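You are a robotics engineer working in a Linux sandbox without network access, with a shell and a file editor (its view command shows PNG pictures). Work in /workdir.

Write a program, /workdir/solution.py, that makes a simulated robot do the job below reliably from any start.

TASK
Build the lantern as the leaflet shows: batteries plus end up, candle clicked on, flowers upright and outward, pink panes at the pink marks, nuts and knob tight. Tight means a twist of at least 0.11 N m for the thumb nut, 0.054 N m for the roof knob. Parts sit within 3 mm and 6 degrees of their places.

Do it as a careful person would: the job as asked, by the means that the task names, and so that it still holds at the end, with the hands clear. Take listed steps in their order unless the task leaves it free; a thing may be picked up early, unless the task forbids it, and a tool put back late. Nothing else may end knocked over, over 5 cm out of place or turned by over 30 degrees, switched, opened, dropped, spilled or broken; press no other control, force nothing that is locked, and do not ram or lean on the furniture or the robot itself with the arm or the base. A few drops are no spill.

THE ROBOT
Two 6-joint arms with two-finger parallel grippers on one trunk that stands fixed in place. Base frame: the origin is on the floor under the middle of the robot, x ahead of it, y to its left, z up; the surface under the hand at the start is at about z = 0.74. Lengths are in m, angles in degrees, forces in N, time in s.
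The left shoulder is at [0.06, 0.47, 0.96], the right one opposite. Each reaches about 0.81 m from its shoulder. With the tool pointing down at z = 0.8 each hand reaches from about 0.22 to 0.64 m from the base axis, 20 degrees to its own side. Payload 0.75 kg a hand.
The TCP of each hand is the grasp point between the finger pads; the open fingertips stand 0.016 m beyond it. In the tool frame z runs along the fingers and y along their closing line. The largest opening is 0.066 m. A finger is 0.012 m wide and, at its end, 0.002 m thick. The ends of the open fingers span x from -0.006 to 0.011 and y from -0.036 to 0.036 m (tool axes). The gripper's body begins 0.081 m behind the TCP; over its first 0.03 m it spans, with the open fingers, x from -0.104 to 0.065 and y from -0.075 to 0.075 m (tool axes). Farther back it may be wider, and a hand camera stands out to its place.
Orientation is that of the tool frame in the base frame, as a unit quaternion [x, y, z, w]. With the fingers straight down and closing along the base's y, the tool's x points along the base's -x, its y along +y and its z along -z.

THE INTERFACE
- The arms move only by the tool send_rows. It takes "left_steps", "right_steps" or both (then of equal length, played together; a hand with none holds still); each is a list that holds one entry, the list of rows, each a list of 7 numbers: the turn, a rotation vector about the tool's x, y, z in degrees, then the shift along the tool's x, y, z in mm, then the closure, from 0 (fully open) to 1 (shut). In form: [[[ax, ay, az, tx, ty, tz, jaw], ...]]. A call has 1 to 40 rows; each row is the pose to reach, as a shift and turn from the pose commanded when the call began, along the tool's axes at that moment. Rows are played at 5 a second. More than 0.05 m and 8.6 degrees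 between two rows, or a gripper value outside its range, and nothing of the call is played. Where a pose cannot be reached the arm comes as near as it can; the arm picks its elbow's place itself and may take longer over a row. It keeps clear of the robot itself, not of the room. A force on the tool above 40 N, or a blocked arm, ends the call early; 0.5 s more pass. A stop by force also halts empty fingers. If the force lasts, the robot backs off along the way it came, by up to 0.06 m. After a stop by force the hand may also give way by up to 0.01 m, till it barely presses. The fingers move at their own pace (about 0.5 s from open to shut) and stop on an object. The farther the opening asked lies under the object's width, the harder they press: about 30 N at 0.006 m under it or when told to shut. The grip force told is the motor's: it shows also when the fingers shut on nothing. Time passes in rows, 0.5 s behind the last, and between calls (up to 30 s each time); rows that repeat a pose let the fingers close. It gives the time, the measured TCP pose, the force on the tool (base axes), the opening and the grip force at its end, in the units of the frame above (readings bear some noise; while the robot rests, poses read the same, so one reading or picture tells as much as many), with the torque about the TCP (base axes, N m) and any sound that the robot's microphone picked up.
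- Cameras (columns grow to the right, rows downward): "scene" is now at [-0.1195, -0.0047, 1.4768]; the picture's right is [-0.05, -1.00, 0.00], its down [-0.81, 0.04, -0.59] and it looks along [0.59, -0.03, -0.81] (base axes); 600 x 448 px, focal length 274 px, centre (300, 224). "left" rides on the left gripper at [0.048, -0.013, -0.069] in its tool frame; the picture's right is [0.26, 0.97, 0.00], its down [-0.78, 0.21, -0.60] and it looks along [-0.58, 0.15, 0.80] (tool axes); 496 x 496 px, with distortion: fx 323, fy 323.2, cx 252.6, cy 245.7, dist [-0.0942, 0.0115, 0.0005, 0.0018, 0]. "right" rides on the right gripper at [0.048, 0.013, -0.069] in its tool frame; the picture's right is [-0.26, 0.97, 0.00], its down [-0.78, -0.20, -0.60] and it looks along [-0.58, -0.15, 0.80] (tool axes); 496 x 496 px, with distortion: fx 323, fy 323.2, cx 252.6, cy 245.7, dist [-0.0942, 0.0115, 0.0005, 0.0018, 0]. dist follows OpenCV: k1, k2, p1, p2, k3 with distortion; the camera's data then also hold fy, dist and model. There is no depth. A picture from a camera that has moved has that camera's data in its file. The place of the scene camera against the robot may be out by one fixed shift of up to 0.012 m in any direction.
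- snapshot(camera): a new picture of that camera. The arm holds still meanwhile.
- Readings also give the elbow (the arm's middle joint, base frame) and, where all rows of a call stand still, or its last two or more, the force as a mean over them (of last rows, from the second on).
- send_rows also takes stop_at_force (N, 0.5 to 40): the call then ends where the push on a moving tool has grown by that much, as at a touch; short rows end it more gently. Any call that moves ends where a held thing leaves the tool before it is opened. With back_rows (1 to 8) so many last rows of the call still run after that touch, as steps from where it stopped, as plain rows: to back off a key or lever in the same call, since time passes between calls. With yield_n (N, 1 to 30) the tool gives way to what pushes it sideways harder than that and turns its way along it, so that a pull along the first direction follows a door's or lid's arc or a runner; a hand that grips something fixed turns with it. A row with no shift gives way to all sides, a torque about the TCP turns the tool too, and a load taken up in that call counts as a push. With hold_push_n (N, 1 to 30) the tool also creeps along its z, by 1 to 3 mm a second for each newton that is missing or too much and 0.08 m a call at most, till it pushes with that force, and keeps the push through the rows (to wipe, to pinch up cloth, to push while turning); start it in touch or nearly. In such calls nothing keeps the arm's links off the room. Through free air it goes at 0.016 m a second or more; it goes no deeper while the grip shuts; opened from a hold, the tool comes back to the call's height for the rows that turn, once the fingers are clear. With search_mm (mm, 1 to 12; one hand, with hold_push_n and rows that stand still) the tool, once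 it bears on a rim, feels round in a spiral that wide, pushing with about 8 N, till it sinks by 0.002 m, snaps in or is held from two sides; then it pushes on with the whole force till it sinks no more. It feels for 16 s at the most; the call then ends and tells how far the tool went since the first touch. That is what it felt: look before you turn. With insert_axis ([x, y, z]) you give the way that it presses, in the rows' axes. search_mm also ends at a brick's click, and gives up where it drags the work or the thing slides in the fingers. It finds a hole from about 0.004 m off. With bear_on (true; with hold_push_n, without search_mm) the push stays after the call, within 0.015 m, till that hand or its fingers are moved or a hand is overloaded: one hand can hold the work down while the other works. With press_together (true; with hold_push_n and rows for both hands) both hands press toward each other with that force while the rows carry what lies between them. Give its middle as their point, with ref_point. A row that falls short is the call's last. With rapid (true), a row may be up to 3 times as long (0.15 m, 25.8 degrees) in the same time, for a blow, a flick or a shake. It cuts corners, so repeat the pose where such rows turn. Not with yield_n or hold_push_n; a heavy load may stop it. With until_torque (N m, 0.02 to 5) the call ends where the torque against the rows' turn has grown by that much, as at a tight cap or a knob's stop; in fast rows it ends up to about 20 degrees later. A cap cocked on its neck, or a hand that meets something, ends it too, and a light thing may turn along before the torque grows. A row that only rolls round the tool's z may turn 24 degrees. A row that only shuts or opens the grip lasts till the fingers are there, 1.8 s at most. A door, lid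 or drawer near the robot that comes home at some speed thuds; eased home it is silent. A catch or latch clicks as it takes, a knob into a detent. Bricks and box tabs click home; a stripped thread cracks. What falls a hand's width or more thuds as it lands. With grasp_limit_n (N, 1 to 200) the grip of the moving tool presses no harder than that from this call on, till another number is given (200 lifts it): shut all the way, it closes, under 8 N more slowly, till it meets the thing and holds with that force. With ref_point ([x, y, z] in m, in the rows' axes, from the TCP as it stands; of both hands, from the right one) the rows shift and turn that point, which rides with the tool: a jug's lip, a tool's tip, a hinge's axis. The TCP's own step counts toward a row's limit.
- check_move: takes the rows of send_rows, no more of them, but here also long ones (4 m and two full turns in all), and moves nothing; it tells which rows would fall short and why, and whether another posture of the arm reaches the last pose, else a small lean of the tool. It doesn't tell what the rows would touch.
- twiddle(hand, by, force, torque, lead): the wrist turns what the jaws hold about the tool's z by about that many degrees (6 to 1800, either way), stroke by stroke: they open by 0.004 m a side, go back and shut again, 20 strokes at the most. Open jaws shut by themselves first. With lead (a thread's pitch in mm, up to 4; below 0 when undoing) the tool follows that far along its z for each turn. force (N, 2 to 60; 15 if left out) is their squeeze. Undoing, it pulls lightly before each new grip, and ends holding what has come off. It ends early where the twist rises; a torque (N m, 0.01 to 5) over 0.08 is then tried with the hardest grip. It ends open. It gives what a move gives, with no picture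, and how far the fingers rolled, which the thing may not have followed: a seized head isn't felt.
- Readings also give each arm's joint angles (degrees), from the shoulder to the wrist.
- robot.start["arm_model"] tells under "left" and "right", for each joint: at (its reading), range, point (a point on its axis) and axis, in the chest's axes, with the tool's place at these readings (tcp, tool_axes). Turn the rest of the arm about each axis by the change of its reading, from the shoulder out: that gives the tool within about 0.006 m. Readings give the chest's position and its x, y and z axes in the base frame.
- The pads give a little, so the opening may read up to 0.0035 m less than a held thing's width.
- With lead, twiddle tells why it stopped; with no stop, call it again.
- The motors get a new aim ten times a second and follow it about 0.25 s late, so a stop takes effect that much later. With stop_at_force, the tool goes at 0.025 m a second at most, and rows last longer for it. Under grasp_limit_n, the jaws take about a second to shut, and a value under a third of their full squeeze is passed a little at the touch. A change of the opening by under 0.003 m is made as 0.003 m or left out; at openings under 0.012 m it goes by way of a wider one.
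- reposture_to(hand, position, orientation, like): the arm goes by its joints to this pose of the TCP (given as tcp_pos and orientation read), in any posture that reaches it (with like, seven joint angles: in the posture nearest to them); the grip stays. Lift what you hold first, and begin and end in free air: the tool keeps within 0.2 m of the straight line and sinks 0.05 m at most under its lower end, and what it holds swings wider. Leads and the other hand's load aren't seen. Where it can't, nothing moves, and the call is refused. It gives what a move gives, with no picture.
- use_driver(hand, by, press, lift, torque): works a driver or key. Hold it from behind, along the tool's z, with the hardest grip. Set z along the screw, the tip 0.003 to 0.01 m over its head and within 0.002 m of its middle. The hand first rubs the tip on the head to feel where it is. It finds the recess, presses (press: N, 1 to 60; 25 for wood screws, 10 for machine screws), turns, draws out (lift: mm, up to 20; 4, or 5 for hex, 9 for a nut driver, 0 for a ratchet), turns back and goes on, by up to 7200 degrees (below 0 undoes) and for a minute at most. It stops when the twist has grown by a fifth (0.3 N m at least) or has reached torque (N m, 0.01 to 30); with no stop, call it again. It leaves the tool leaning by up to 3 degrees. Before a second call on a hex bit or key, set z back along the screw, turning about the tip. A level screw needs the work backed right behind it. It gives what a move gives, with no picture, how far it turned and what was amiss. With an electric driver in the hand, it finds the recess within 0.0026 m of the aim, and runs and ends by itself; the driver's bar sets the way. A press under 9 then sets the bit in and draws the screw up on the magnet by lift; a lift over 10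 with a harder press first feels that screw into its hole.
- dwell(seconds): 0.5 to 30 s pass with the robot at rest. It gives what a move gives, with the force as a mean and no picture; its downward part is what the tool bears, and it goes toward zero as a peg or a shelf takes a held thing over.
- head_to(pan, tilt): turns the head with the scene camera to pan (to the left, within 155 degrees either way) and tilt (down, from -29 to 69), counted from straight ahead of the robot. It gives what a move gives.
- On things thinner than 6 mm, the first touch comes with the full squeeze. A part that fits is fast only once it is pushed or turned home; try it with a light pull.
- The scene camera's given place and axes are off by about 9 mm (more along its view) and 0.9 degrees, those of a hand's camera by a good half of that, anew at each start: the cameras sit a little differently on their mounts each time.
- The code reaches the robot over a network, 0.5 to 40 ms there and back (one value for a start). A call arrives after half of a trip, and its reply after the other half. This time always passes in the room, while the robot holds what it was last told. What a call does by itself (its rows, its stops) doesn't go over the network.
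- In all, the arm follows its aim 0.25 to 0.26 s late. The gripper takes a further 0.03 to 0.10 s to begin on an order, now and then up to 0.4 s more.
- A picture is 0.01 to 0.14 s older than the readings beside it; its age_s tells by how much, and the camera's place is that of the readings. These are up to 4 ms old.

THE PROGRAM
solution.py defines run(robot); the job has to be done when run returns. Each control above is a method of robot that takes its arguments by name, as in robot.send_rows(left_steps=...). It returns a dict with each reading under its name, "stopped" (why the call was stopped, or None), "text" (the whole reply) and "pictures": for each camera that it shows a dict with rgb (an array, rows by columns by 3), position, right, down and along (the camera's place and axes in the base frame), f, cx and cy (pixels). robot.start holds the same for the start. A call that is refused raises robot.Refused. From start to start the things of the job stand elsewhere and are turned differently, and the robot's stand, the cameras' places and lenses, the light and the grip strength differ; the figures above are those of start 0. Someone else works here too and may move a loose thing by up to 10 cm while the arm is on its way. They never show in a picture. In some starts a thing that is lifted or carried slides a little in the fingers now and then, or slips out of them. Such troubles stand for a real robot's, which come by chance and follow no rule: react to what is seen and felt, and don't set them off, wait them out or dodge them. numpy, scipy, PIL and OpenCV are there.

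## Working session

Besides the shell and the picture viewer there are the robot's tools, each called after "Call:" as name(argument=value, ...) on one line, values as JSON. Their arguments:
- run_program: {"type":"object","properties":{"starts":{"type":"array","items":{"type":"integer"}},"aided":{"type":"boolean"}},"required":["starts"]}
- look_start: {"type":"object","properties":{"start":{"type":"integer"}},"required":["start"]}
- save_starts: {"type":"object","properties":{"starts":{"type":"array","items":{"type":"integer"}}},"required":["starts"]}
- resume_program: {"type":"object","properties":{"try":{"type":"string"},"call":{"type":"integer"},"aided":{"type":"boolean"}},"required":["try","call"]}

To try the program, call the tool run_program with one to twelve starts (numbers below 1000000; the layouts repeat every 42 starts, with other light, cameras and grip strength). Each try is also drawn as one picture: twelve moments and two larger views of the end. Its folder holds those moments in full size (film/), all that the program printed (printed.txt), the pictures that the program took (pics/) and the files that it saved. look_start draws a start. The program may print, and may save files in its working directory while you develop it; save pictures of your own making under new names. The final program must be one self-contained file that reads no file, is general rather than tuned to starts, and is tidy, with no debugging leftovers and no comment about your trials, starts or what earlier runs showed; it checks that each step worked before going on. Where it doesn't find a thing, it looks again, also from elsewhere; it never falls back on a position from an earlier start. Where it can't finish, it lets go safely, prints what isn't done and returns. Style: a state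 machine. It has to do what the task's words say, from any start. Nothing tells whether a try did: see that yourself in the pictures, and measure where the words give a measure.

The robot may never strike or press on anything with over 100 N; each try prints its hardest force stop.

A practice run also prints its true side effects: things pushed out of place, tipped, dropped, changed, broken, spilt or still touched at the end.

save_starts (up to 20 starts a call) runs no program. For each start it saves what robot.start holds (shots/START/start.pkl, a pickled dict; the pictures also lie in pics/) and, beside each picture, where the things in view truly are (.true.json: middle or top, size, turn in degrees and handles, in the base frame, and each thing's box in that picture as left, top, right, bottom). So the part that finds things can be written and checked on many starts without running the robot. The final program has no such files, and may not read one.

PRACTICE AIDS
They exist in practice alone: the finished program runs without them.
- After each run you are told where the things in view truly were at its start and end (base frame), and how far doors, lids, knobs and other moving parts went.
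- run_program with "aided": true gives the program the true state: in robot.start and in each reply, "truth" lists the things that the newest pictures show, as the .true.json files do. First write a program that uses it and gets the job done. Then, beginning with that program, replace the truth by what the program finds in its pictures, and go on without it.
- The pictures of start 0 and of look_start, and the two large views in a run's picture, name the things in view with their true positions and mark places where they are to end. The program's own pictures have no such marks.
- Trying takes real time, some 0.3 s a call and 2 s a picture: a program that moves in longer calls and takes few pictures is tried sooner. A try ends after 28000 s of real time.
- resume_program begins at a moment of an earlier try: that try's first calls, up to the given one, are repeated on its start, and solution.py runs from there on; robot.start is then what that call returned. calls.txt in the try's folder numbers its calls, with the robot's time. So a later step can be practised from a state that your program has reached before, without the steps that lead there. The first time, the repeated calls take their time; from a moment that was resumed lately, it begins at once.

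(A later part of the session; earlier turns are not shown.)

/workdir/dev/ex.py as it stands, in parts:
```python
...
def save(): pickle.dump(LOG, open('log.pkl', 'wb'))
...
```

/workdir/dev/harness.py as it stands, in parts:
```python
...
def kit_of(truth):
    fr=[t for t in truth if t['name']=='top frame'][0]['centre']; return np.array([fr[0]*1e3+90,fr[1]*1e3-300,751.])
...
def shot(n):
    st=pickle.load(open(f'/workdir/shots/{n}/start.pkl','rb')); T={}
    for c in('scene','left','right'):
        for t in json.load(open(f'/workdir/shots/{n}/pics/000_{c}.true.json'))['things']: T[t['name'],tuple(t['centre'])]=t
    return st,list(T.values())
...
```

View /workdir/runs/051_start122/film.png

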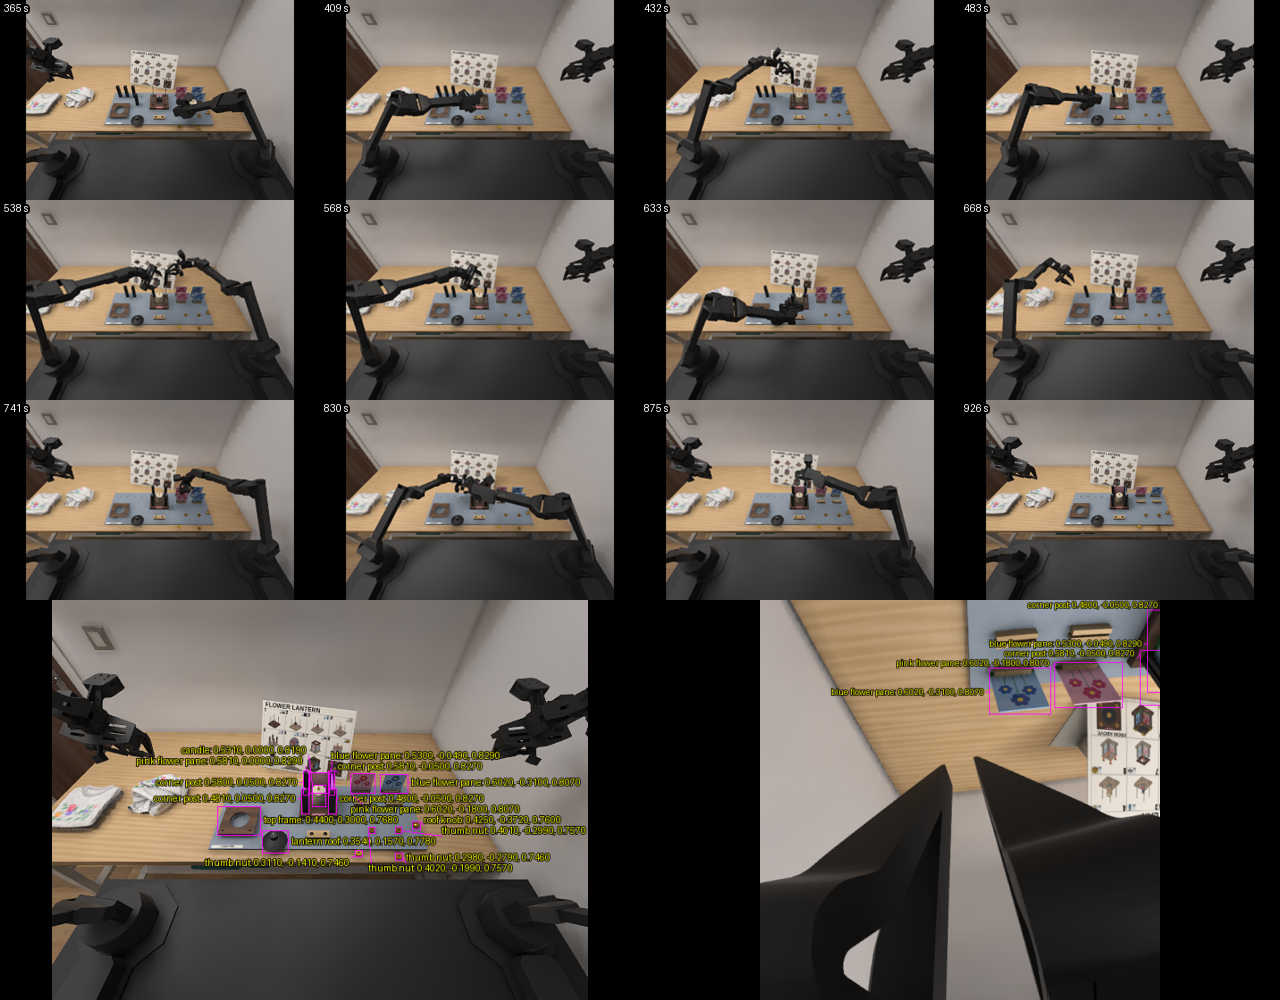

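Call:
run_program(starts=[253,257,260,263,266,270,273,277,281,284,287,290])

```text
start 253: the program ran to its end; ended at 3289 s after 1829 calls; force stops 0; side effects: none; picture: runs/052_start253/film.png
truly, at the start (base frame, m): battery holder middle [0.258, -0.101, 0.765], turned -89.0 degrees; battery middle [0.291, -0.039, 0.776], turned 176.0 degrees; battery middle [0.523, -0.209, 0.776], turned 62.0 degrees; corner post middle [0.545, 0.15, 0.811], turned -90.0 degrees; corner post middle [0.545, 0.21, 0.811], turned -90.0 degrees; corner post middle [0.545, 0.27, 0.811], turned -90.0 degrees; corner post middle [0.545, 0.33, 0.811], turned -90.0 degrees; pink flower pane middle [0.553, -0.18, 0.807], turned -90.0 degrees; blue flower pane middle [0.553, -0.31, 0.807], turned -90.0 degrees; pink flower pane middle [0.483, -0.18, 0.807], turned -90.0 degrees; blue flower pane middle [0.483, -0.31, 0.807], turned -90.0 degrees; top frame middle [0.39, 0.3, 0.768], turned -90.0 degrees; lantern roof middle [0.313, 0.142, 0.778], turned -176.0 degrees; candle middle [0.428, -0.239, 0.778], turned -64.0 degrees; thumb nut middle [0.386, -0.107, 0.757], turned -4.0 degrees; thumb nut middle [0.339, -0.163, 0.757], turned 40.0 degrees
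truly, at the end (base frame, m): corner post middle [0.426, -0.046, 0.827], turned -89.0 degrees; corner post middle [0.424, 0.054, 0.827], turned -89.0 degrees; pink flower pane middle [0.424, 0.004, 0.829], turned -89.0 degrees; top frame middle [0.476, 0.006, 0.89], turned 1.0 degrees; lantern roof middle [0.476, 0.006, 0.914], turned -125.0 degrees; thumb nut middle [0.526, -0.044, 0.899], turned -36.0 degrees; thumb nut middle [0.524, 0.056, 0.899], turned -26.0 degrees; thumb nut middle [0.424, 0.054, 0.899], turned -155.0 degrees; thumb nut middle [0.426, -0.046, 0.899], turned 30.0 degrees; roof knob middle [0.476, 0.006, 0.942], turned -8.0 degrees
The battery holder is in its place.
The battery is in its place.
The battery is in its place.
The candle is in its place.
The corner post is in its place.
The corner post is in its place.
The corner post is in its place.
The corner post is in its place.
The pink pane is in its place.
The blue pane is in its place.
The blue pane is in its place.
The pink pane is in its place.
The top frame is in its place.
The thumb nut has borne a twist of 0.27 N m.
The thumb nut is in its place.
The thumb nut has borne a twist of 0.26 N m.
The thumb nut is in its place.
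The thumb nut has borne a twist of 0.35 N m.
The thumb nut is in its place.
Trouble: the thumb nut is not where it was
The thumb nut has borne a twist of 0.24 N m.
The thumb nut is in its place.
The roof is in its place.
The roof knob has borne a twist of 0.19 N m.
The roof knob is in its place.
The lantern is built.

start 257: the program ran to its end; ended at 3508 s after 1893 calls; force stops 0; side effects: none; picture: runs/052_start257/film.png
truly, at the start (base frame, m): battery holder middle [0.398, -0.41, 0.769], turned 126.0 degrees; battery middle [0.425, 0.183, 0.776], turned 151.0 degrees; battery middle [0.287, -0.031, 0.776], turned 123.0 degrees; corner post middle [0.545, 0.15, 0.811], turned -90.0 degrees; corner post middle [0.545, 0.21, 0.811], turned -90.0 degrees; corner post middle [0.545, 0.27, 0.811], turned -90.0 degrees; corner post middle [0.545, 0.33, 0.811], turned -90.0 degrees; pink flower pane middle [0.553, -0.18, 0.807], turned -90.0 degrees; blue flower pane middle [0.553, -0.31, 0.807], turned -90.0 degrees; pink flower pane middle [0.483, -0.18, 0.807], turned -90.0 degrees; blue flower pane middle [0.483, -0.31, 0.807], turned -90.0 degrees; top frame middle [0.39, 0.3, 0.768], turned -90.0 degrees; lantern roof middle [0.335, 0.13, 0.778], turned -5.0 degrees; candle middle [0.419, -0.24, 0.778], turned 58.0 degrees; thumb nut middle [0.36, -0.091, 0.757], turned -57.0 degrees; thumb nut middle [0.247, -0.104, 0.746], turned -89.0 degrees
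truly, at the end (base frame, m): corner post middle [0.408, -0.039, 0.827], turned -102.0 degrees; corner post middle [0.43, 0.059, 0.827], turned -104.0 degrees; pink flower pane middle [0.418, 0.01, 0.829], turned -102.0 degrees; top frame middle [0.468, 0.0, 0.89], turned -12.0 degrees; lantern roof middle [0.469, 0.0, 0.914], turned -149.0 degrees; thumb nut middle [0.527, 0.038, 0.899], turned -59.0 degrees; thumb nut middle [0.506, -0.06, 0.899], turned 117.0 degrees; thumb nut middle [0.43, 0.059, 0.899], turned 65.0 degrees; thumb nut middle [0.408, -0.039, 0.899], turned -106.0 degrees; roof knob middle [0.469, 0.0, 0.942], turned -24.0 degrees
The battery holder is in its place.
The battery is in its place.
The battery is in its place.
The candle is in its place.
The corner post is in its place.
The corner post is in its place.
The corner post is in its place.
The corner post is in its place.
The pink pane is in its place.
The blue pane is in its place.
The blue pane is in its place.
The pink pane is in its place.
The top frame is in its place.
The thumb nut has borne a twist of 0.25 N m.
The thumb nut is in its place.
The thumb nut has borne a twist of 0.31 N m.
The thumb nut is in its place.
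The thumb nut has borne a twist of 0.32 N m.
The thumb nut is in its place.
Trouble: the thumb nut does not run down its thread
Trouble: the thumb nut does not run down its thread
Trouble: the thumb nut does not run down its thread
Trouble: the thumb nut does not run down its thread
The thumb nut has borne a twist of 0.31 N m.
The thumb nut is in its place.
The roof is in its place.
The roof knob has borne a twist of 0.19 N m.
The roof knob is in its place.
The lantern is built.

start 260: the program ran to its end; ended at 3313 s after 1889 calls; force stops 0; side effects: none; picture: runs/052_start260/film.png
truly, at the start (base frame, m): battery holder middle [0.352, 0.126, 0.774], turned 49.0 degrees; battery middle [0.39, -0.12, 0.776], turned -2.0 degrees; battery middle [0.305, -0.184, 0.765], turned -68.0 degrees; corner post middle [0.595, 0.1, 0.811], turned -90.0 degrees; corner post middle [0.595, 0.16, 0.811], turned -90.0 degrees; corner post middle [0.595, 0.22, 0.811], turned -90.0 degrees; corner post middle [0.595, 0.28, 0.811], turned -90.0 degrees; pink flower pane middle [0.603, -0.23, 0.807], turned -90.0 degrees; blue flower pane middle [0.603, -0.36, 0.807], turned -90.0 degrees; pink flower pane middle [0.533, -0.23, 0.807], turned -90.0 degrees; blue flower pane middle [0.533, -0.36, 0.807], turned -90.0 degrees; top frame middle [0.44, 0.25, 0.768], turned -90.0 degrees; lantern roof middle [0.582, 0.379, 0.77], turned -11.0 degrees; candle middle [0.457, -0.282, 0.778], turned -13.0 degrees; thumb nut middle [0.296, -0.075, 0.746], turned 85.0 degrees; thumb nut middle [0.31, -0.242, 0.746], turned 71.0 degrees
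truly, at the end (base frame, m): corner post middle [0.453, -0.089, 0.827], turned -100.0 degrees; corner post middle [0.469, 0.009, 0.827], turned 170.0 degrees; corner post middle [0.551, -0.106, 0.827], turned 170.0 degrees; corner post middle [0.569, -0.008, 0.827], turned -100.0 degrees; pink flower pane middle [0.461, -0.04, 0.829], turned -99.0 degrees; blue flower pane middle [0.52, 0.001, 0.829], turned 170.0 degrees; blue flower pane middle [0.502, -0.098, 0.829], turned -10.0 degrees; top frame middle [0.511, -0.048, 0.89], turned -100.0 degrees; lantern roof middle [0.51, -0.048, 0.914], turned -22.0 degrees; thumb nut middle [0.568, -0.007, 0.899], turned -19.0 degrees; thumb nut middle [0.552, -0.106, 0.899], turned 53.0 degrees; thumb nut middle [0.453, -0.089, 0.899], turned 121.0 degrees; thumb nut middle [0.47, 0.009, 0.899], turned 123.0 degrees; roof knob middle [0.51, -0.048, 0.942], turned -112.0 degrees
The battery holder is in its place.
The battery is in its place.
The battery is in its place.
The candle is in its place.
The corner post is in its place.
The corner post is in its place.
The corner post is in its place.
The corner post is in its place.
The pink pane is in its place.
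The blue pane is in its place.
The blue pane is in its place.
The pink pane is in its place.
The top frame is in its place.
The thumb nut has borne a twist of 0.29 N m.
The thumb nut is in its place.
The thumb nut has borne a twist of 0.26 N m.
The thumb nut is in its place.
The thumb nut has borne a twist of 0.28 N m.
The thumb nut is in its place.
The thumb nut has borne a twist of 0.29 N m.
The thumb nut is in its place.
The roof is in its place.
The roof knob has borne a twist of 0.22 N m.
The roof knob is in its place.
The lantern is built.

start 263: the program ran to its end; ended at 3006 s after 1647 calls; force stops 0; side effects: none; picture: runs/052_start263/film.png
truly, at the start (base frame, m): battery holder middle [0.277, -0.125, 0.774], turned -179.0 degrees; battery middle [0.239, -0.022, 0.765], turned -2.0 degrees; battery middle [0.292, 0.185, 0.776], turned -116.0 degrees; corner post middle [0.545, 0.15, 0.811], turned -90.0 degrees; corner post middle [0.545, 0.21, 0.811], turned -90.0 degrees; corner post middle [0.545, 0.27, 0.811], turned -90.0 degrees; corner post middle [0.545, 0.33, 0.811], turned -90.0 degrees; pink flower pane middle [0.553, -0.18, 0.807], turned -90.0 degrees; blue flower pane middle [0.553, -0.31, 0.807], turned -90.0 degrees; pink flower pane middle [0.483, -0.18, 0.807], turned -90.0 degrees; blue flower pane middle [0.483, -0.31, 0.807], turned -90.0 degrees; top frame middle [0.39, 0.3, 0.768], turned -90.0 degrees; lantern roof middle [0.385, 0.155, 0.778], turned -90.0 degrees; candle middle [0.405, -0.245, 0.793], turned 90.0 degrees; thumb nut middle [0.349, -0.111, 0.757], turned -55.0 degrees; thumb nut middle [0.289, -0.199, 0.757], turned 86.0 degrees
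truly, at the end (base frame, m): corner post middle [0.43, 0.048, 0.827], turned -93.0 degrees; corner post middle [0.425, -0.053, 0.827], turned -92.0 degrees; pink flower pane middle [0.427, -0.002, 0.83], turned -92.0 degrees; top frame middle [0.478, -0.004, 0.89], turned -2.0 degrees; lantern roof middle [0.478, -0.004, 0.914], turned -155.0 degrees; thumb nut middle [0.53, 0.044, 0.899], turned -127.0 degrees; thumb nut middle [0.526, -0.056, 0.899], turned -28.0 degrees; thumb nut middle [0.43, 0.048, 0.899], turned 8.0 degrees; thumb nut middle [0.426, -0.052, 0.899], turned 81.0 degrees; roof knob middle [0.478, -0.004, 0.942], turned 155.0 degrees
The battery holder is in its place.
The battery is in its place.
The battery is in its place.
The candle is in its place.
The corner post is in its place.
The corner post is in its place.
The corner post is in its place.
The corner post is in its place.
The pink pane is in its place.
The blue pane is in its place.
The blue pane is in its place.
The pink pane is in its place.
Trouble: the top frame is not seated
The top frame is in its place.
The thumb nut has borne a twist of 0.29 N m.
The thumb nut is in its place.
The thumb nut has borne a twist of 0.29 N m.
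The thumb nut is in its place.
The thumb nut has borne a twist of 0.28 N m.
The thumb nut is in its place.
The thumb nut has borne a twist of 0.35 N m.
The thumb nut is in its place.
The roof is in its place.
The roof knob has borne a twist of 0.24 N m.
The roof knob is in its place.
The lantern is built.

start 266: the program ran to its end; ended at 3458 s after 1963 calls; force stops 0; side effects: none; picture: runs/052_start266/film.png
truly, at the start (base frame, m): battery holder middle [0.455, -0.2, 0.774], turned -90.0 degrees; battery middle [0.382, -0.142, 0.776], turned -77.0 degrees; battery middle [0.337, -0.1, 0.776], turned -169.0 degrees; corner post middle [0.595, 0.1, 0.811], turned -90.0 degrees; corner post middle [0.595, 0.16, 0.811], turned -90.0 degrees; corner post middle [0.595, 0.22, 0.811], turned -90.0 degrees; corner post middle [0.595, 0.28, 0.811], turned -90.0 degrees; pink flower pane middle [0.603, -0.23, 0.807], turned -90.0 degrees; blue flower pane middle [0.603, -0.36, 0.807], turned -90.0 degrees; pink flower pane middle [0.533, -0.23, 0.807], turned -90.0 degrees; blue flower pane middle [0.533, -0.36, 0.807], turned -90.0 degrees; top frame middle [0.44, 0.25, 0.768], turned -90.0 degrees; lantern roof middle [0.474, 0.094, 0.778], turned -11.0 degrees; candle middle [0.429, -0.315, 0.778], turned -55.0 degrees; thumb nut middle [0.392, -0.19, 0.757], turned -172.0 degrees; thumb nut middle [0.333, -0.21, 0.757], turned -44.0 degrees
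truly, at the end (base frame, m): corner post middle [0.452, -0.102, 0.827], turned 90.0 degrees; corner post middle [0.452, -0.001, 0.827], turned -90.0 degrees; corner post middle [0.552, -0.002, 0.827], turned 180.0 degrees; corner post middle [0.553, -0.102, 0.827], turned -91.0 degrees; pink flower pane middle [0.452, -0.052, 0.829], turned -90.0 degrees; blue flower pane middle [0.502, -0.002, 0.829], turned 179.0 degrees; blue flower pane middle [0.503, -0.102, 0.829], turned 0.0 degrees; top frame middle [0.503, -0.052, 0.89], turned -90.0 degrees; lantern roof middle [0.503, -0.051, 0.914], turned -168.0 degrees; thumb nut middle [0.552, -0.102, 0.899], turned 176.0 degrees; thumb nut middle [0.453, -0.001, 0.899], turned 6.0 degrees; thumb nut middle [0.553, -0.002, 0.899], turned 115.0 degrees; thumb nut middle [0.452, -0.101, 0.899], turned 21.0 degrees; roof knob middle [0.503, -0.051, 0.942], turned -147.0 degrees
The battery holder is in its place.
The battery is in its place.
The battery is in its place.
The candle is in its place.
The corner post is in its place.
The corner post is in its place.
The corner post is in its place.
The corner post is in its place.
The pink pane is in its place.
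The blue pane is in its place.
The blue pane is in its place.
The pink pane is in its place.
The top frame is in its place.
Trouble: the thumb nut is not where it was
The thumb nut has borne a twist of 0.28 N m.
The thumb nut is in its place.
The thumb nut has borne a twist of 0.20 N m.
The thumb nut is in its place.
The thumb nut has borne a twist of 0.27 N m.
The thumb nut is in its place.
The thumb nut has borne a twist of 0.31 N m.
The thumb nut is in its place.
The roof is in its place.
The roof knob has borne a twist of 0.27 N m.
The roof knob is in its place.
The lantern is built.

start 270: the program ran to its end; ended at 3685 s after 2037 calls; force stops 0; side effects: none; picture: runs/052_start270/film.png
truly, at the start (base frame, m): battery holder middle [0.309, 0.039, 0.769], turned -171.0 degrees; battery middle [0.343, 0.113, 0.776], turned -96.0 degrees; battery middle [0.489, -0.169, 0.776], turned 114.0 degrees; corner post middle [0.595, 0.1, 0.811], turned -90.0 degrees; corner post middle [0.595, 0.16, 0.811], turned -90.0 degrees; corner post middle [0.595, 0.22, 0.811], turned -90.0 degrees; corner post middle [0.595, 0.28, 0.811], turned -90.0 degrees; pink flower pane middle [0.603, -0.23, 0.807], turned -90.0 degrees; blue flower pane middle [0.603, -0.36, 0.807], turned -90.0 degrees; pink flower pane middle [0.533, -0.23, 0.807], turned -90.0 degrees; blue flower pane middle [0.533, -0.36, 0.807], turned -90.0 degrees; top frame middle [0.44, 0.25, 0.768], turned -90.0 degrees; lantern roof middle [0.435, 0.105, 0.778], turned -90.0 degrees; candle middle [0.377, -0.286, 0.778], turned -114.0 degrees; thumb nut middle [0.35, -0.132, 0.757], turned -88.0 degrees; thumb nut middle [0.302, -0.185, 0.746], turned -147.0 degrees
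truly, at the end (base frame, m): corner post middle [0.447, -0.09, 0.827], turned 85.0 degrees; corner post middle [0.457, 0.01, 0.827], turned 175.0 degrees; corner post middle [0.556, 0.0, 0.827], turned 175.0 degrees; corner post middle [0.547, -0.099, 0.827], turned 175.0 degrees; pink flower pane middle [0.451, -0.039, 0.829], turned -95.0 degrees; blue flower pane middle [0.506, 0.005, 0.829], turned 174.0 degrees; pink flower pane middle [0.551, -0.049, 0.829], turned 85.0 degrees; blue flower pane middle [0.497, -0.095, 0.829], turned -5.0 degrees; top frame middle [0.502, -0.045, 0.89], turned -94.0 degrees; lantern roof middle [0.503, -0.044, 0.914], turned -6.0 degrees; thumb nut middle [0.547, -0.099, 0.899], turned -169.0 degrees; thumb nut middle [0.557, 0.001, 0.899], turned 13.0 degrees; thumb nut middle [0.448, -0.09, 0.899], turned 138.0 degrees; thumb nut middle [0.457, 0.01, 0.899], turned 104.0 degrees; roof knob middle [0.503, -0.044, 0.942], turned 174.0 degrees
The battery holder is in its place.
The battery is in its place.
The battery is in its place.
The candle is in its place.
The corner post is in its place.
The corner post is in its place.
The corner post is in its place.
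The corner post is in its place.
The pink pane is in its place.
The blue pane is in its place.
The blue pane is in its place.
The pink pane is in its place.
The top frame is in its place.
Trouble: the thumb nut is not where it was
The thumb nut has borne a twist of 0.26 N m.
The thumb nut is in its place.
Trouble: the thumb nut does not run down its thread
The thumb nut has borne a twist of 0.26 N m.
The thumb nut is in its place.
The thumb nut has borne a twist of 0.28 N m.
The thumb nut is in its place.
The thumb nut has borne a twist of 0.33 N m.
The thumb nut is in its place.
The roof is in its place.
The roof knob has borne a twist of 0.16 N m.
The roof knob is in its place.
The lantern is built.

start 273: the program ran to its end; ended at 3290 s after 1804 calls; force stops 0; side effects: none; picture: runs/052_start273/film.png
truly, at the start (base frame, m): battery holder middle [0.251, -0.006, 0.768], turned -160.0 degrees; battery middle [0.253, 0.123, 0.765], turned -108.0 degrees; battery middle [0.248, -0.122, 0.765], turned 21.0 degrees; corner post middle [0.545, 0.15, 0.811], turned -90.0 degrees; corner post middle [0.545, 0.21, 0.811], turned -90.0 degrees; corner post middle [0.545, 0.27, 0.811], turned -90.0 degrees; corner post middle [0.545, 0.33, 0.811], turned -90.0 degrees; pink flower pane middle [0.553, -0.18, 0.807], turned -90.0 degrees; blue flower pane middle [0.553, -0.31, 0.807], turned -90.0 degrees; pink flower pane middle [0.483, -0.18, 0.807], turned -90.0 degrees; blue flower pane middle [0.483, -0.31, 0.807], turned -90.0 degrees; top frame middle [0.39, 0.3, 0.768], turned -90.0 degrees; lantern roof middle [0.385, 0.155, 0.778], turned -90.0 degrees; candle middle [0.405, -0.245, 0.793], turned 90.0 degrees; thumb nut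 middle [0.292, -0.07, 0.757], turned -172.0 degrees; thumb nut middle [0.303, -0.17, 0.757], turned -41.0 degrees
truly, at the end (base frame, m): corner post middle [0.429, -0.046, 0.827], turned -96.0 degrees; corner post middle [0.44, 0.054, 0.827], turned -6.0 degrees; pink flower pane middle [0.434, 0.004, 0.829], turned -96.0 degrees; top frame middle [0.484, -0.001, 0.89], turned -5.0 degrees; lantern roof middle [0.485, -0.002, 0.914], turned 129.0 degrees; thumb nut middle [0.529, -0.056, 0.899], turned 68.0 degrees; thumb nut middle [0.539, 0.044, 0.899], turned 134.0 degrees; thumb nut middle [0.44, 0.054, 0.899], turned -130.0 degrees; thumb nut middle [0.429, -0.045, 0.899], turned 65.0 degrees; roof knob middle [0.485, -0.002, 0.942], turned 126.0 degrees
The battery holder is in its place.
The battery is in its place.
The battery is in its place.
The candle is in its place.
The corner post is in its place.
The corner post is in its place.
The corner post is in its place.
The corner post is in its place.
The pink pane is in its place.
The blue pane is in its place.
The blue pane is in its place.
The pink pane is in its place.
Trouble: the top frame is not seated
The top frame is in its place.
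The thumb nut has borne a twist of 0.24 N m.
The thumb nut is in its place.
Trouble: the thumb nut is not where it was
The thumb nut has borne a twist of 0.29 N m.
The thumb nut is in its place.
The thumb nut has borne a twist of 0.26 N m.
The thumb nut is in its place.
The thumb nut has borne a twist of 0.28 N m.
The thumb nut is in its place.
The roof is in its place.
The roof knob has borne a twist of 0.21 N m.
The roof knob is in its place.
The lantern is built.

start 277: the program ran to its end; ended at 3212 s after 1763 calls; force stops 0; side effects: none; picture: runs/052_start277/film.png
truly, at the start (base frame, m): battery holder middle [0.621, -0.306, 0.765], turned -113.0 degrees; battery middle [0.589, 0.205, 0.776], turned -175.0 degrees; battery middle [0.507, 0.233, 0.776], turned 62.0 degrees; corner post middle [0.545, 0.15, 0.811], turned -90.0 degrees; corner post middle [0.545, 0.21, 0.811], turned -90.0 degrees; corner post middle [0.545, 0.27, 0.811], turned -90.0 degrees; corner post middle [0.545, 0.33, 0.811], turned -90.0 degrees; pink flower pane middle [0.553, -0.18, 0.807], turned -90.0 degrees; blue flower pane middle [0.553, -0.31, 0.807], turned -90.0 degrees; pink flower pane middle [0.483, -0.18, 0.807], turned -90.0 degrees; blue flower pane middle [0.483, -0.31, 0.807], turned -90.0 degrees; top frame middle [0.39, 0.3, 0.768], turned -90.0 degrees; lantern roof middle [0.285, 0.141, 0.778], turned -157.0 degrees; candle middle [0.405, -0.245, 0.793], turned 90.0 degrees; thumb nut middle [0.293, -0.15, 0.757], turned -54.0 degrees; thumb nut middle [0.25, -0.244, 0.746], turned 28.0 degrees
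truly, at the end (base frame, m): corner post middle [0.42, -0.06, 0.827], turned -93.0 degrees; corner post middle [0.425, 0.04, 0.827], turned -94.0 degrees; corner post middle [0.525, 0.034, 0.827], turned -93.0 degrees; corner post middle [0.519, -0.066, 0.827], turned 176.0 degrees; pink flower pane middle [0.422, -0.011, 0.829], turned -93.0 degrees; blue flower pane middle [0.475, 0.037, 0.829], turned 176.0 degrees; top frame middle [0.472, -0.013, 0.89], turned -3.0 degrees; lantern roof middle [0.473, -0.012, 0.914], turned -31.0 degrees; thumb nut middle [0.525, 0.034, 0.899], turned -151.0 degrees; thumb nut middle [0.419, -0.06, 0.899], turned -158.0 degrees; thumb nut middle [0.425, 0.04, 0.899], turned 27.0 degrees; thumb nut middle [0.519, -0.066, 0.899], turned 159.0 degrees; roof knob middle [0.473, -0.012, 0.942], turned -172.0 degrees
The battery holder is in its place.
The battery is in its place.
The battery is in its place.
The candle is in its place.
The corner post is in its place.
The corner post is in its place.
The corner post is in its place.
The corner post is in its place.
The pink pane is in its place.
The blue pane is in its place.
The blue pane is in its place.
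The pink pane is in its place.
The top frame is in its place.
The thumb nut has borne a twist of 0.22 N m.
The thumb nut is in its place.
The thumb nut has borne a twist of 0.24 N m.
The thumb nut is in its place.
The thumb nut has borne a twist of 0.33 N m.
The thumb nut is in its place.
The thumb nut has borne a twist of 0.30 N m.
The thumb nut is in its place.
The roof is in its place.
The roof knob has borne a twist of 0.22 N m.
The roof knob is in its place.
The lantern is built.

start 281: the program ran to its end; ended at 3216 s after 1777 calls; force stops 0; side effects: none; picture: runs/052_start281/film.png
truly, at the start (base frame, m): battery holder middle [0.424, -0.118, 0.774], turned 8.0 degrees; battery middle [0.276, 0.22, 0.776], turned 70.0 degrees; battery middle [0.629, -0.205, 0.765], turned 108.0 degrees; corner post middle [0.545, 0.15, 0.811], turned -90.0 degrees; corner post middle [0.545, 0.21, 0.811], turned -90.0 degrees; corner post middle [0.545, 0.27, 0.811], turned -90.0 degrees; corner post middle [0.545, 0.33, 0.811], turned -90.0 degrees; pink flower pane middle [0.553, -0.18, 0.807], turned -90.0 degrees; blue flower pane middle [0.553, -0.31, 0.807], turned -90.0 degrees; pink flower pane middle [0.483, -0.18, 0.807], turned -90.0 degrees; blue flower pane middle [0.483, -0.31, 0.807], turned -90.0 degrees; top frame middle [0.39, 0.3, 0.768], turned -90.0 degrees; lantern roof middle [0.297, 0.104, 0.778], turned -68.0 degrees; candle middle [0.406, -0.224, 0.778], turned -76.0 degrees; thumb nut middle [0.277, -0.109, 0.757], turned -86.0 degrees; thumb nut middle [0.25, -0.153, 0.746], turned -99.0 degrees
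truly, at the end (base frame, m): corner post middle [0.413, -0.04, 0.827], turned -102.0 degrees; corner post middle [0.434, 0.059, 0.827], turned -103.0 degrees; corner post middle [0.511, -0.061, 0.827], turned 168.0 degrees; pink flower pane middle [0.423, 0.009, 0.829], turned -102.0 degrees; blue flower pane middle [0.462, -0.05, 0.829], turned -12.0 degrees; top frame middle [0.472, -0.001, 0.89], turned -12.0 degrees; lantern roof middle [0.473, -0.001, 0.914], turned 67.0 degrees; thumb nut middle [0.532, 0.037, 0.899], turned -115.0 degrees; thumb nut middle [0.511, -0.06, 0.899], turned 53.0 degrees; thumb nut middle [0.434, 0.058, 0.899], turned -14.0 degrees; thumb nut middle [0.413, -0.039, 0.899], turned -65.0 degrees; roof knob middle [0.473, -0.001, 0.942], turned -91.0 degrees
The battery holder is in its place.
The battery is in its place.
The battery is in its place.
The candle is in its place.
The corner post is in its place.
The corner post is in its place.
The corner post is in its place.
The corner post is in its place.
The pink pane is in its place.
The blue pane is in its place.
The blue pane is in its place.
The pink pane is in its place.
The top frame is in its place.
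The thumb nut has borne a twist of 0.24 N m.
The thumb nut is in its place.
The thumb nut has borne a twist of 0.26 N m.
The thumb nut is in its place.
The thumb nut has borne a twist of 0.32 N m.
The thumb nut is in its place.
The thumb nut has borne a twist of 0.29 N m.
The thumb nut is in its place.
The roof is in its place.
The roof knob has borne a twist of 0.15 N m.
The roof knob is in its place.
The lantern is built.

start 284: the program ran to its end; ended at 3517 s after 2038 calls; force stops 0; side effects: none; picture: runs/052_start284/film.png
truly, at the start (base frame, m): battery holder middle [0.517, -0.476, 0.763], turned -15.0 degrees; battery middle [0.338, 0.231, 0.776], turned -75.0 degrees; battery middle [0.407, -0.358, 0.776], turned 30.0 degrees; corner post middle [0.595, 0.1, 0.811], turned -90.0 degrees; corner post middle [0.595, 0.16, 0.811], turned -90.0 degrees; corner post middle [0.595, 0.22, 0.811], turned -90.0 degrees; corner post middle [0.595, 0.28, 0.811], turned -90.0 degrees; pink flower pane middle [0.603, -0.23, 0.807], turned -90.0 degrees; blue flower pane middle [0.603, -0.36, 0.807], turned -90.0 degrees; pink flower pane middle [0.533, -0.23, 0.807], turned -90.0 degrees; blue flower pane middle [0.533, -0.36, 0.807], turned -90.0 degrees; top frame middle [0.44, 0.25, 0.768], turned -90.0 degrees; lantern roof middle [0.336, 0.077, 0.778], turned -26.0 degrees; candle middle [0.455, -0.295, 0.793], turned 90.0 degrees; thumb nut middle [0.366, -0.135, 0.757], turned 89.0 degrees; thumb nut middle [0.293, -0.216, 0.746], turned -2.0 degrees
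truly, at the end (base frame, m): corner post middle [0.447, -0.085, 0.827], turned 79.0 degrees; corner post middle [0.465, 0.012, 0.827], turned -101.0 degrees; corner post middle [0.563, -0.007, 0.827], turned 169.0 degrees; corner post middle [0.544, -0.105, 0.827], turned 169.0 degrees; pink flower pane middle [0.455, -0.037, 0.83], turned -101.0 degrees; blue flower pane middle [0.514, 0.002, 0.829], turned 169.0 degrees; blue flower pane middle [0.495, -0.096, 0.829], turned -11.0 degrees; top frame middle [0.505, -0.046, 0.89], turned -101.0 degrees; lantern roof middle [0.505, -0.046, 0.914], turned -26.0 degrees; thumb nut middle [0.564, -0.007, 0.899], turned 89.0 degrees; thumb nut middle [0.544, -0.105, 0.899], turned -171.0 degrees; thumb nut middle [0.465, 0.013, 0.899], turned 70.0 degrees; thumb nut middle [0.446, -0.086, 0.899], turned -6.0 degrees; roof knob middle [0.505, -0.046, 0.942], turned 67.0 degrees
The battery holder is in its place.
Trouble: the arm does not reach
The battery is in its place.
The battery is in its place.
The candle is in its place.
The corner post is in its place.
The corner post is in its place.
The corner post is in its place.
The corner post is in its place.
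The pink pane is in its place.
The blue pane is in its place.
The blue pane is in its place.
The pink pane is in its place.
The top frame is in its place.
The thumb nut has borne a twist of 0.32 N m.
The thumb nut is in its place.
The thumb nut has borne a twist of 0.26 N m.
The thumb nut is in its place.
The thumb nut has borne a twist of 0.32 N m.
The thumb nut is in its place.
The thumb nut has borne a twist of 0.28 N m.
The thumb nut is in its place.
The roof is in its place.
The roof knob has borne a twist of 0.25 N m.
The roof knob is in its place.
The lantern is built.

start 287: the program ran to its end; ended at 3455 s after 2007 calls; force stops 0; side effects: none; picture: runs/052_start287/film.png
truly, at the start (base frame, m): battery holder middle [0.301, -0.05, 0.764], turned 99.0 degrees; battery middle [0.294, -0.258, 0.765], turned -75.0 degrees; battery middle [0.356, 0.063, 0.776], turned -87.0 degrees; corner post middle [0.595, 0.15, 0.811], turned -90.0 degrees; corner post middle [0.595, 0.21, 0.811], turned -90.0 degrees; corner post middle [0.595, 0.27, 0.811], turned -90.0 degrees; corner post middle [0.595, 0.33, 0.811], turned -90.0 degrees; pink flower pane middle [0.603, -0.18, 0.807], turned -90.0 degrees; blue flower pane middle [0.603, -0.31, 0.807], turned -90.0 degrees; pink flower pane middle [0.533, -0.18, 0.807], turned -90.0 degrees; blue flower pane middle [0.533, -0.31, 0.807], turned -90.0 degrees; top frame middle [0.44, 0.3, 0.768], turned -90.0 degrees; lantern roof middle [0.378, 0.155, 0.778], turned 42.0 degrees; candle middle [0.461, -0.268, 0.778], turned -149.0 degrees; thumb nut middle [0.434, -0.102, 0.757], turned -8.0 degrees; thumb nut middle [0.315, -0.225, 0.749], turned 92.0 degrees
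truly, at the end (base frame, m): corner post middle [0.477, -0.054, 0.827], turned -93.0 degrees; corner post middle [0.577, -0.059, 0.827], turned 177.0 degrees; corner post middle [0.481, 0.046, 0.827], turned -93.0 degrees; pink flower pane middle [0.478, -0.005, 0.829], turned -93.0 degrees; blue flower pane middle [0.527, -0.057, 0.829], turned -3.0 degrees; top frame middle [0.529, -0.007, 0.89], turned -2.0 degrees; lantern roof middle [0.53, -0.008, 0.914], turned -13.0 degrees; thumb nut middle [0.477, -0.054, 0.899], turned -69.0 degrees; thumb nut middle [0.581, 0.041, 0.899], turned -70.0 degrees; thumb nut middle [0.576, -0.058, 0.899], turned -90.0 degrees; thumb nut middle [0.481, 0.046, 0.899], turned 22.0 degrees; roof knob middle [0.53, -0.008, 0.942], turned -111.0 degrees
The battery holder is in its place.
The battery is in its place.
The battery is in its place.
The candle is in its place.
The corner post is in its place.
The corner post is in its place.
The corner post is in its place.
The corner post is in its place.
The pink pane is in its place.
The blue pane is in its place.
The blue pane is in its place.
The pink pane is in its place.
The top frame is in its place.
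The thumb nut has borne a twist of 0.26 N m.
The thumb nut is in its place.
The thumb nut has borne a twist of 0.26 N m.
The thumb nut is in its place.
The thumb nut has borne a twist of 0.19 N m.
The thumb nut is in its place.
The thumb nut has borne a twist of 0.24 N m.
The thumb nut is in its place.
The roof is in its place.
The roof knob has borne a twist of 0.27 N m.
The roof knob is in its place.
The lantern is built.

start 290: the program ran to its end; ended at 3474 s after 1970 calls; force stops 0; side effects: none; picture: runs/052_start290/film.png
truly, at the start (base frame, m): battery holder middle [0.365, -0.078, 0.774], turned 68.0 degrees; battery middle [0.658, 0.075, 0.765], turned 148.0 degrees; battery middle [0.505, 0.141, 0.776], turned -148.0 degrees; corner post middle [0.595, 0.15, 0.811], turned -90.0 degrees; corner post middle [0.595, 0.21, 0.811], turned -90.0 degrees; corner post middle [0.595, 0.27, 0.811], turned -90.0 degrees; corner post middle [0.595, 0.33, 0.811], turned -90.0 degrees; pink flower pane middle [0.603, -0.18, 0.807], turned -90.0 degrees; blue flower pane middle [0.603, -0.31, 0.807], turned -90.0 degrees; pink flower pane middle [0.533, -0.18, 0.807], turned -90.0 degrees; blue flower pane middle [0.533, -0.31, 0.807], turned -90.0 degrees; top frame middle [0.44, 0.3, 0.768], turned -90.0 degrees; lantern roof middle [0.354, 0.157, 0.778], turned 116.0 degrees; candle middle [0.455, -0.245, 0.793], turned 90.0 degrees; thumb nut middle [0.311, -0.141, 0.746], turned -100.0 degrees; thumb nut middle [0.402, -0.199, 0.757], turned -175.0 degrees
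truly, at the end (base frame, m): corner post middle [0.578, 0.045, 0.827], turned 89.0 degrees; corner post middle [0.478, 0.048, 0.827], turned -91.0 degrees; corner post middle [0.476, -0.052, 0.827], turned -91.0 degrees; corner post middle [0.576, -0.054, 0.827], turned -91.0 degrees; pink flower pane middle [0.477, -0.003, 0.829], turned -91.0 degrees; blue flower pane middle [0.529, 0.047, 0.829], turned 179.0 degrees; blue flower pane middle [0.527, -0.053, 0.829], turned -1.0 degrees; top frame middle [0.528, -0.003, 0.89], turned -91.0 degrees; lantern roof middle [0.529, -0.003, 0.914], turned 133.0 degrees; thumb nut middle [0.579, 0.045, 0.899], turned 106.0 degrees; thumb nut middle [0.576, -0.055, 0.899], turned 176.0 degrees; thumb nut middle [0.476, -0.052, 0.899], turned 156.0 degrees; thumb nut middle [0.479, 0.048, 0.899], turned -86.0 degrees; roof knob middle [0.529, -0.003, 0.942], turned -26.0 degrees
The battery holder is in its place.
The battery is in its place.
The battery is in its place.
The candle is in its place.
The corner post is in its place.
The corner post is in its place.
The corner post is in its place.
The corner post is in its place.
The pink pane is in its place.
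The blue pane is in its place.
The blue pane is in its place.
The pink pane is in its place.
The top frame is in its place.
The thumb nut has borne a twist of 0.22 N m.
The thumb nut is in its place.
The thumb nut has borne a twist of 0.25 N m.
The thumb nut is in its place.
The thumb nut has borne a twist of 0.29 N m.
The thumb nut is in its place.
The thumb nut has borne a twist of 0.26 N m.
The thumb nut is in its place.
The roof is in its place.
The roof knob has borne a twist of 0.12 N m.
The roof knob is in its place.
The lantern is built.
```

```bash
cd /workdir
cat > /tmp/ends.py <<'E'
import glob,os,sys
from PIL import Image,ImageDraw
runs=sorted(glob.glob('/workdir/runs/052_*'))
S=Image.new('RGB',(1600,1200))
for k,r in enumerate(runs):
    pics=sorted((f for f in glob.glob(r+'/pics/*.png')),key=lambda f:int(os.path.basename(f).split('_')[0]))
    f=pics[-2]
    im=Image.open(f).convert('RGB').point(lambda v:int(255*(v/255)**.7)).resize((400,400)); ImageDraw.Draw(im).text((4,4),os.path.basename(r)+' '+os.path.basename(f),fill=(0,255,0)); S.paste(im,(k%4*400,k//4*400))
S.save('/tmp/a.png')
E
python /tmp/ends.py; ls runs/052_start257/film
```

```text
00_0s.png
01_76s.png
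02_148s.png
03_313s.png
04_616s.png
05_936s.png
06_1155s.png
07_1588s.png
08_2180s.png
09_2820s.png
10_3125s.png
11_3508s.png
```

View /tmp/a.png

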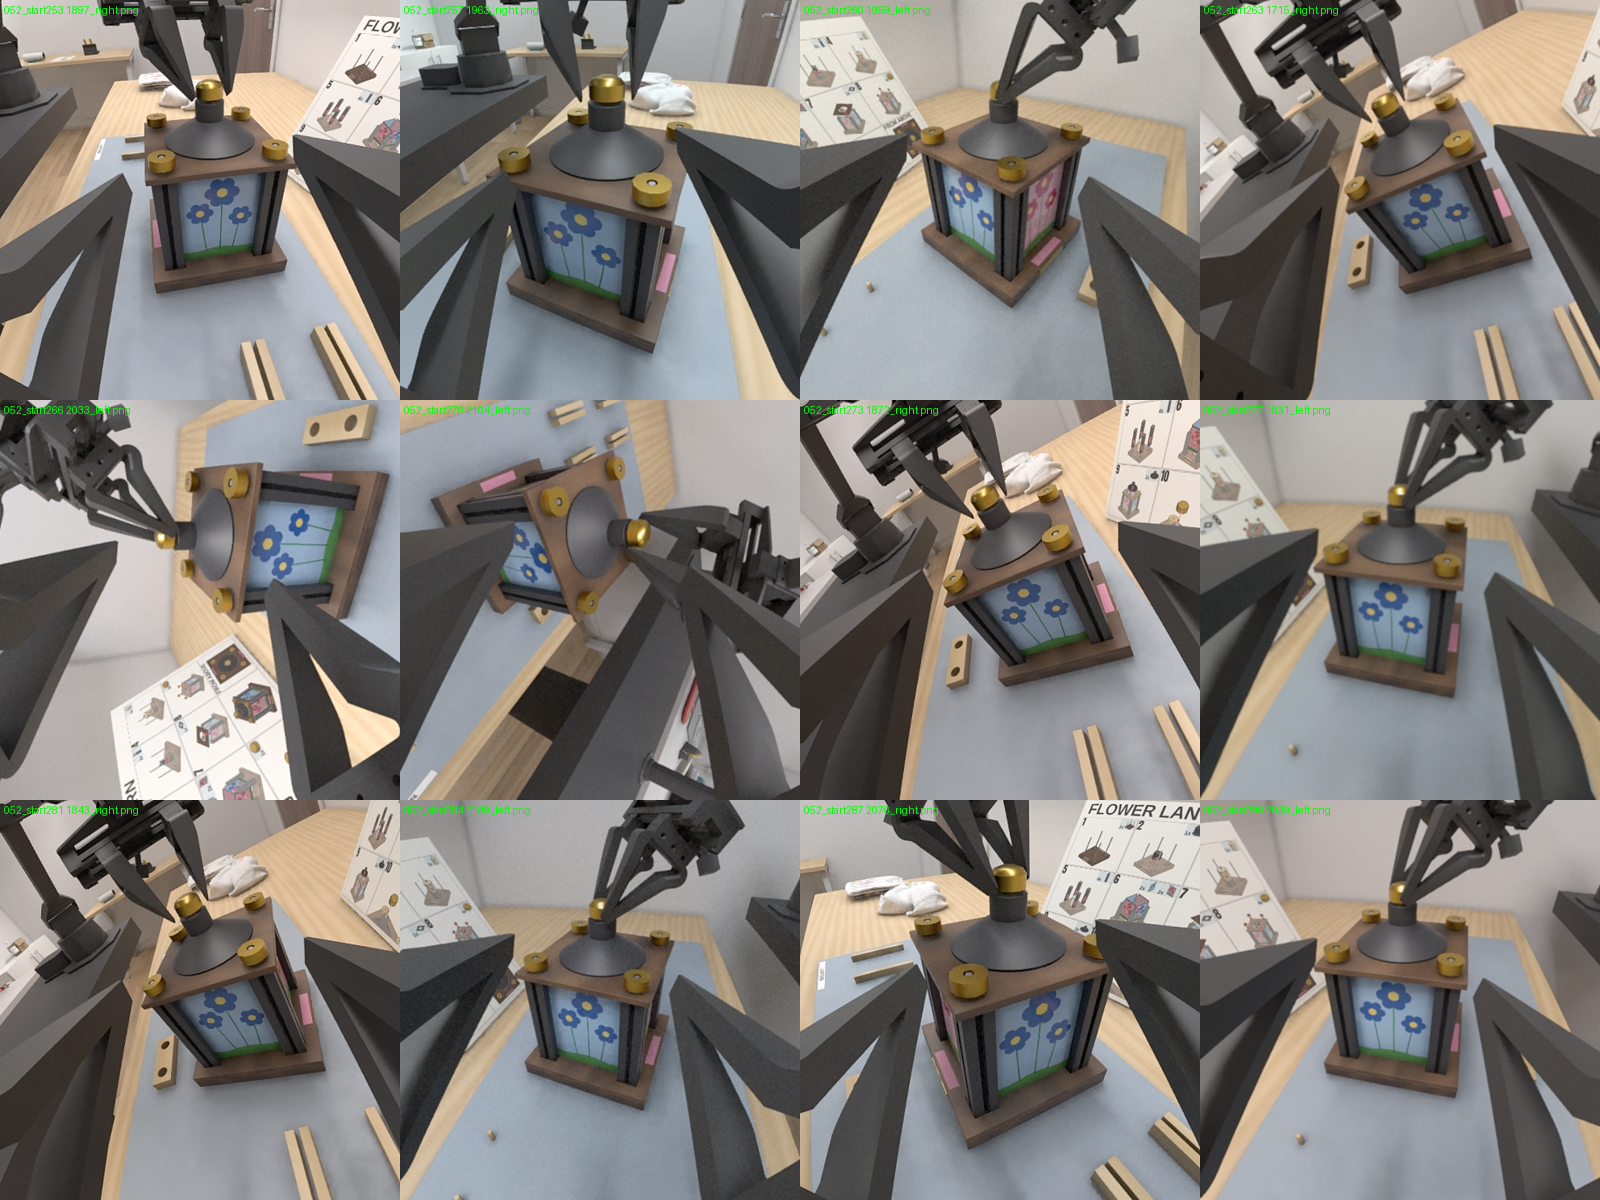

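View /workdir/runs/052_start257/film.png

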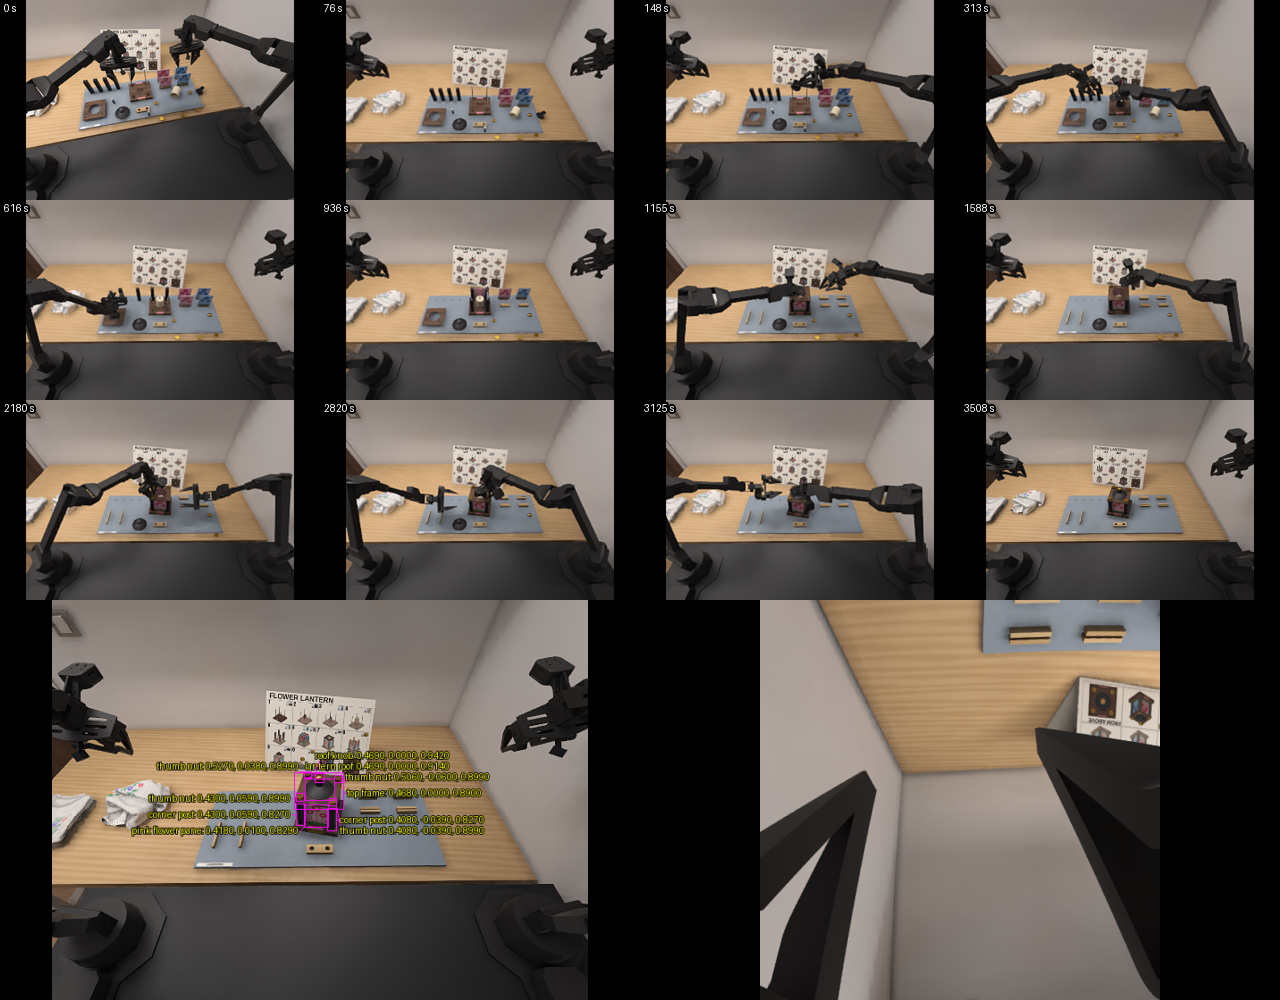

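```bash
cd /workdir; cat > /tmp/bat.py <<'E'
import glob,os,sys,json,numpy as np,cv2
sys.path.insert(0,'/workdir/dev')
from harness import shot,kit_of
runs=sorted(glob.glob('/workdir/runs/052_*'))
rows=[]
for r in runs:
    n=int(r.split('start')[1]); kit=kit_of(shot(n%42)[1])/1000
    calls=[l.split() for l in open(r+'/calls.txt')]
    pics=sorted((f for f in glob.glob(r+'/pics/*.png') if not os.path.basename(f).startswith('000')),key=lambda f:int(os.path.basename(f).split('_')[0]))
    seq=[]
    for f in pics[:170]:
        if 'scene' in f: continue
        j=json.load(open(f[:-4]+'.json')); P=kit+(0,0,0.066); d=P-np.array(j['position'])
        z=d@j['along']; u=j['cx']+j['f']*(d@j['right'])/z; v=j['cy']+j['f']*(d@j['down'])/z
        if not(0.08<z<0.36 and 40<u<456 and 40<v<456): continue
        im=cv2.imread(f); h=0.05*j['f']/z; up=np.array([j['right'][2],j['down'][2]]); a=np.degrees(np.arctan2(up[0],-up[1]))
        M=cv2.getRotationMatrix2D((float(u),float(v)),a,65/h); M[:,2]+=(65-u,65-v)
        c=cv2.warpAffine(im,M,(130,130)); c=np.uint8(255*(c/255.)**.7)
        x=c[35:95,35:95].astype(float); cream=((x[...,2]>150)&(x[...,2]>x[...,0]+12)&(x[...,1]>0.9*x[...,2])).mean()
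        seq.append((f,c,cream))
    k=next((i for i in range(12,len(seq)-3) if min(s[2] for s in seq[i:i+3])>0.35),len(seq)-1)
    row=[s[1] for s in seq[max(0,k-9):k+3]]; row+=[np.zeros((130,130,3),np.uint8)]*(12-len(row))
    row=np.hstack(row); cv2.putText(row,str(n),(2,12),0,.45,(0,255,0),1); rows.append(row)
cv2.imwrite('/tmp/b.png',np.vstack(rows))
E
python /tmp/bat.py
```

```text
(no output)
```

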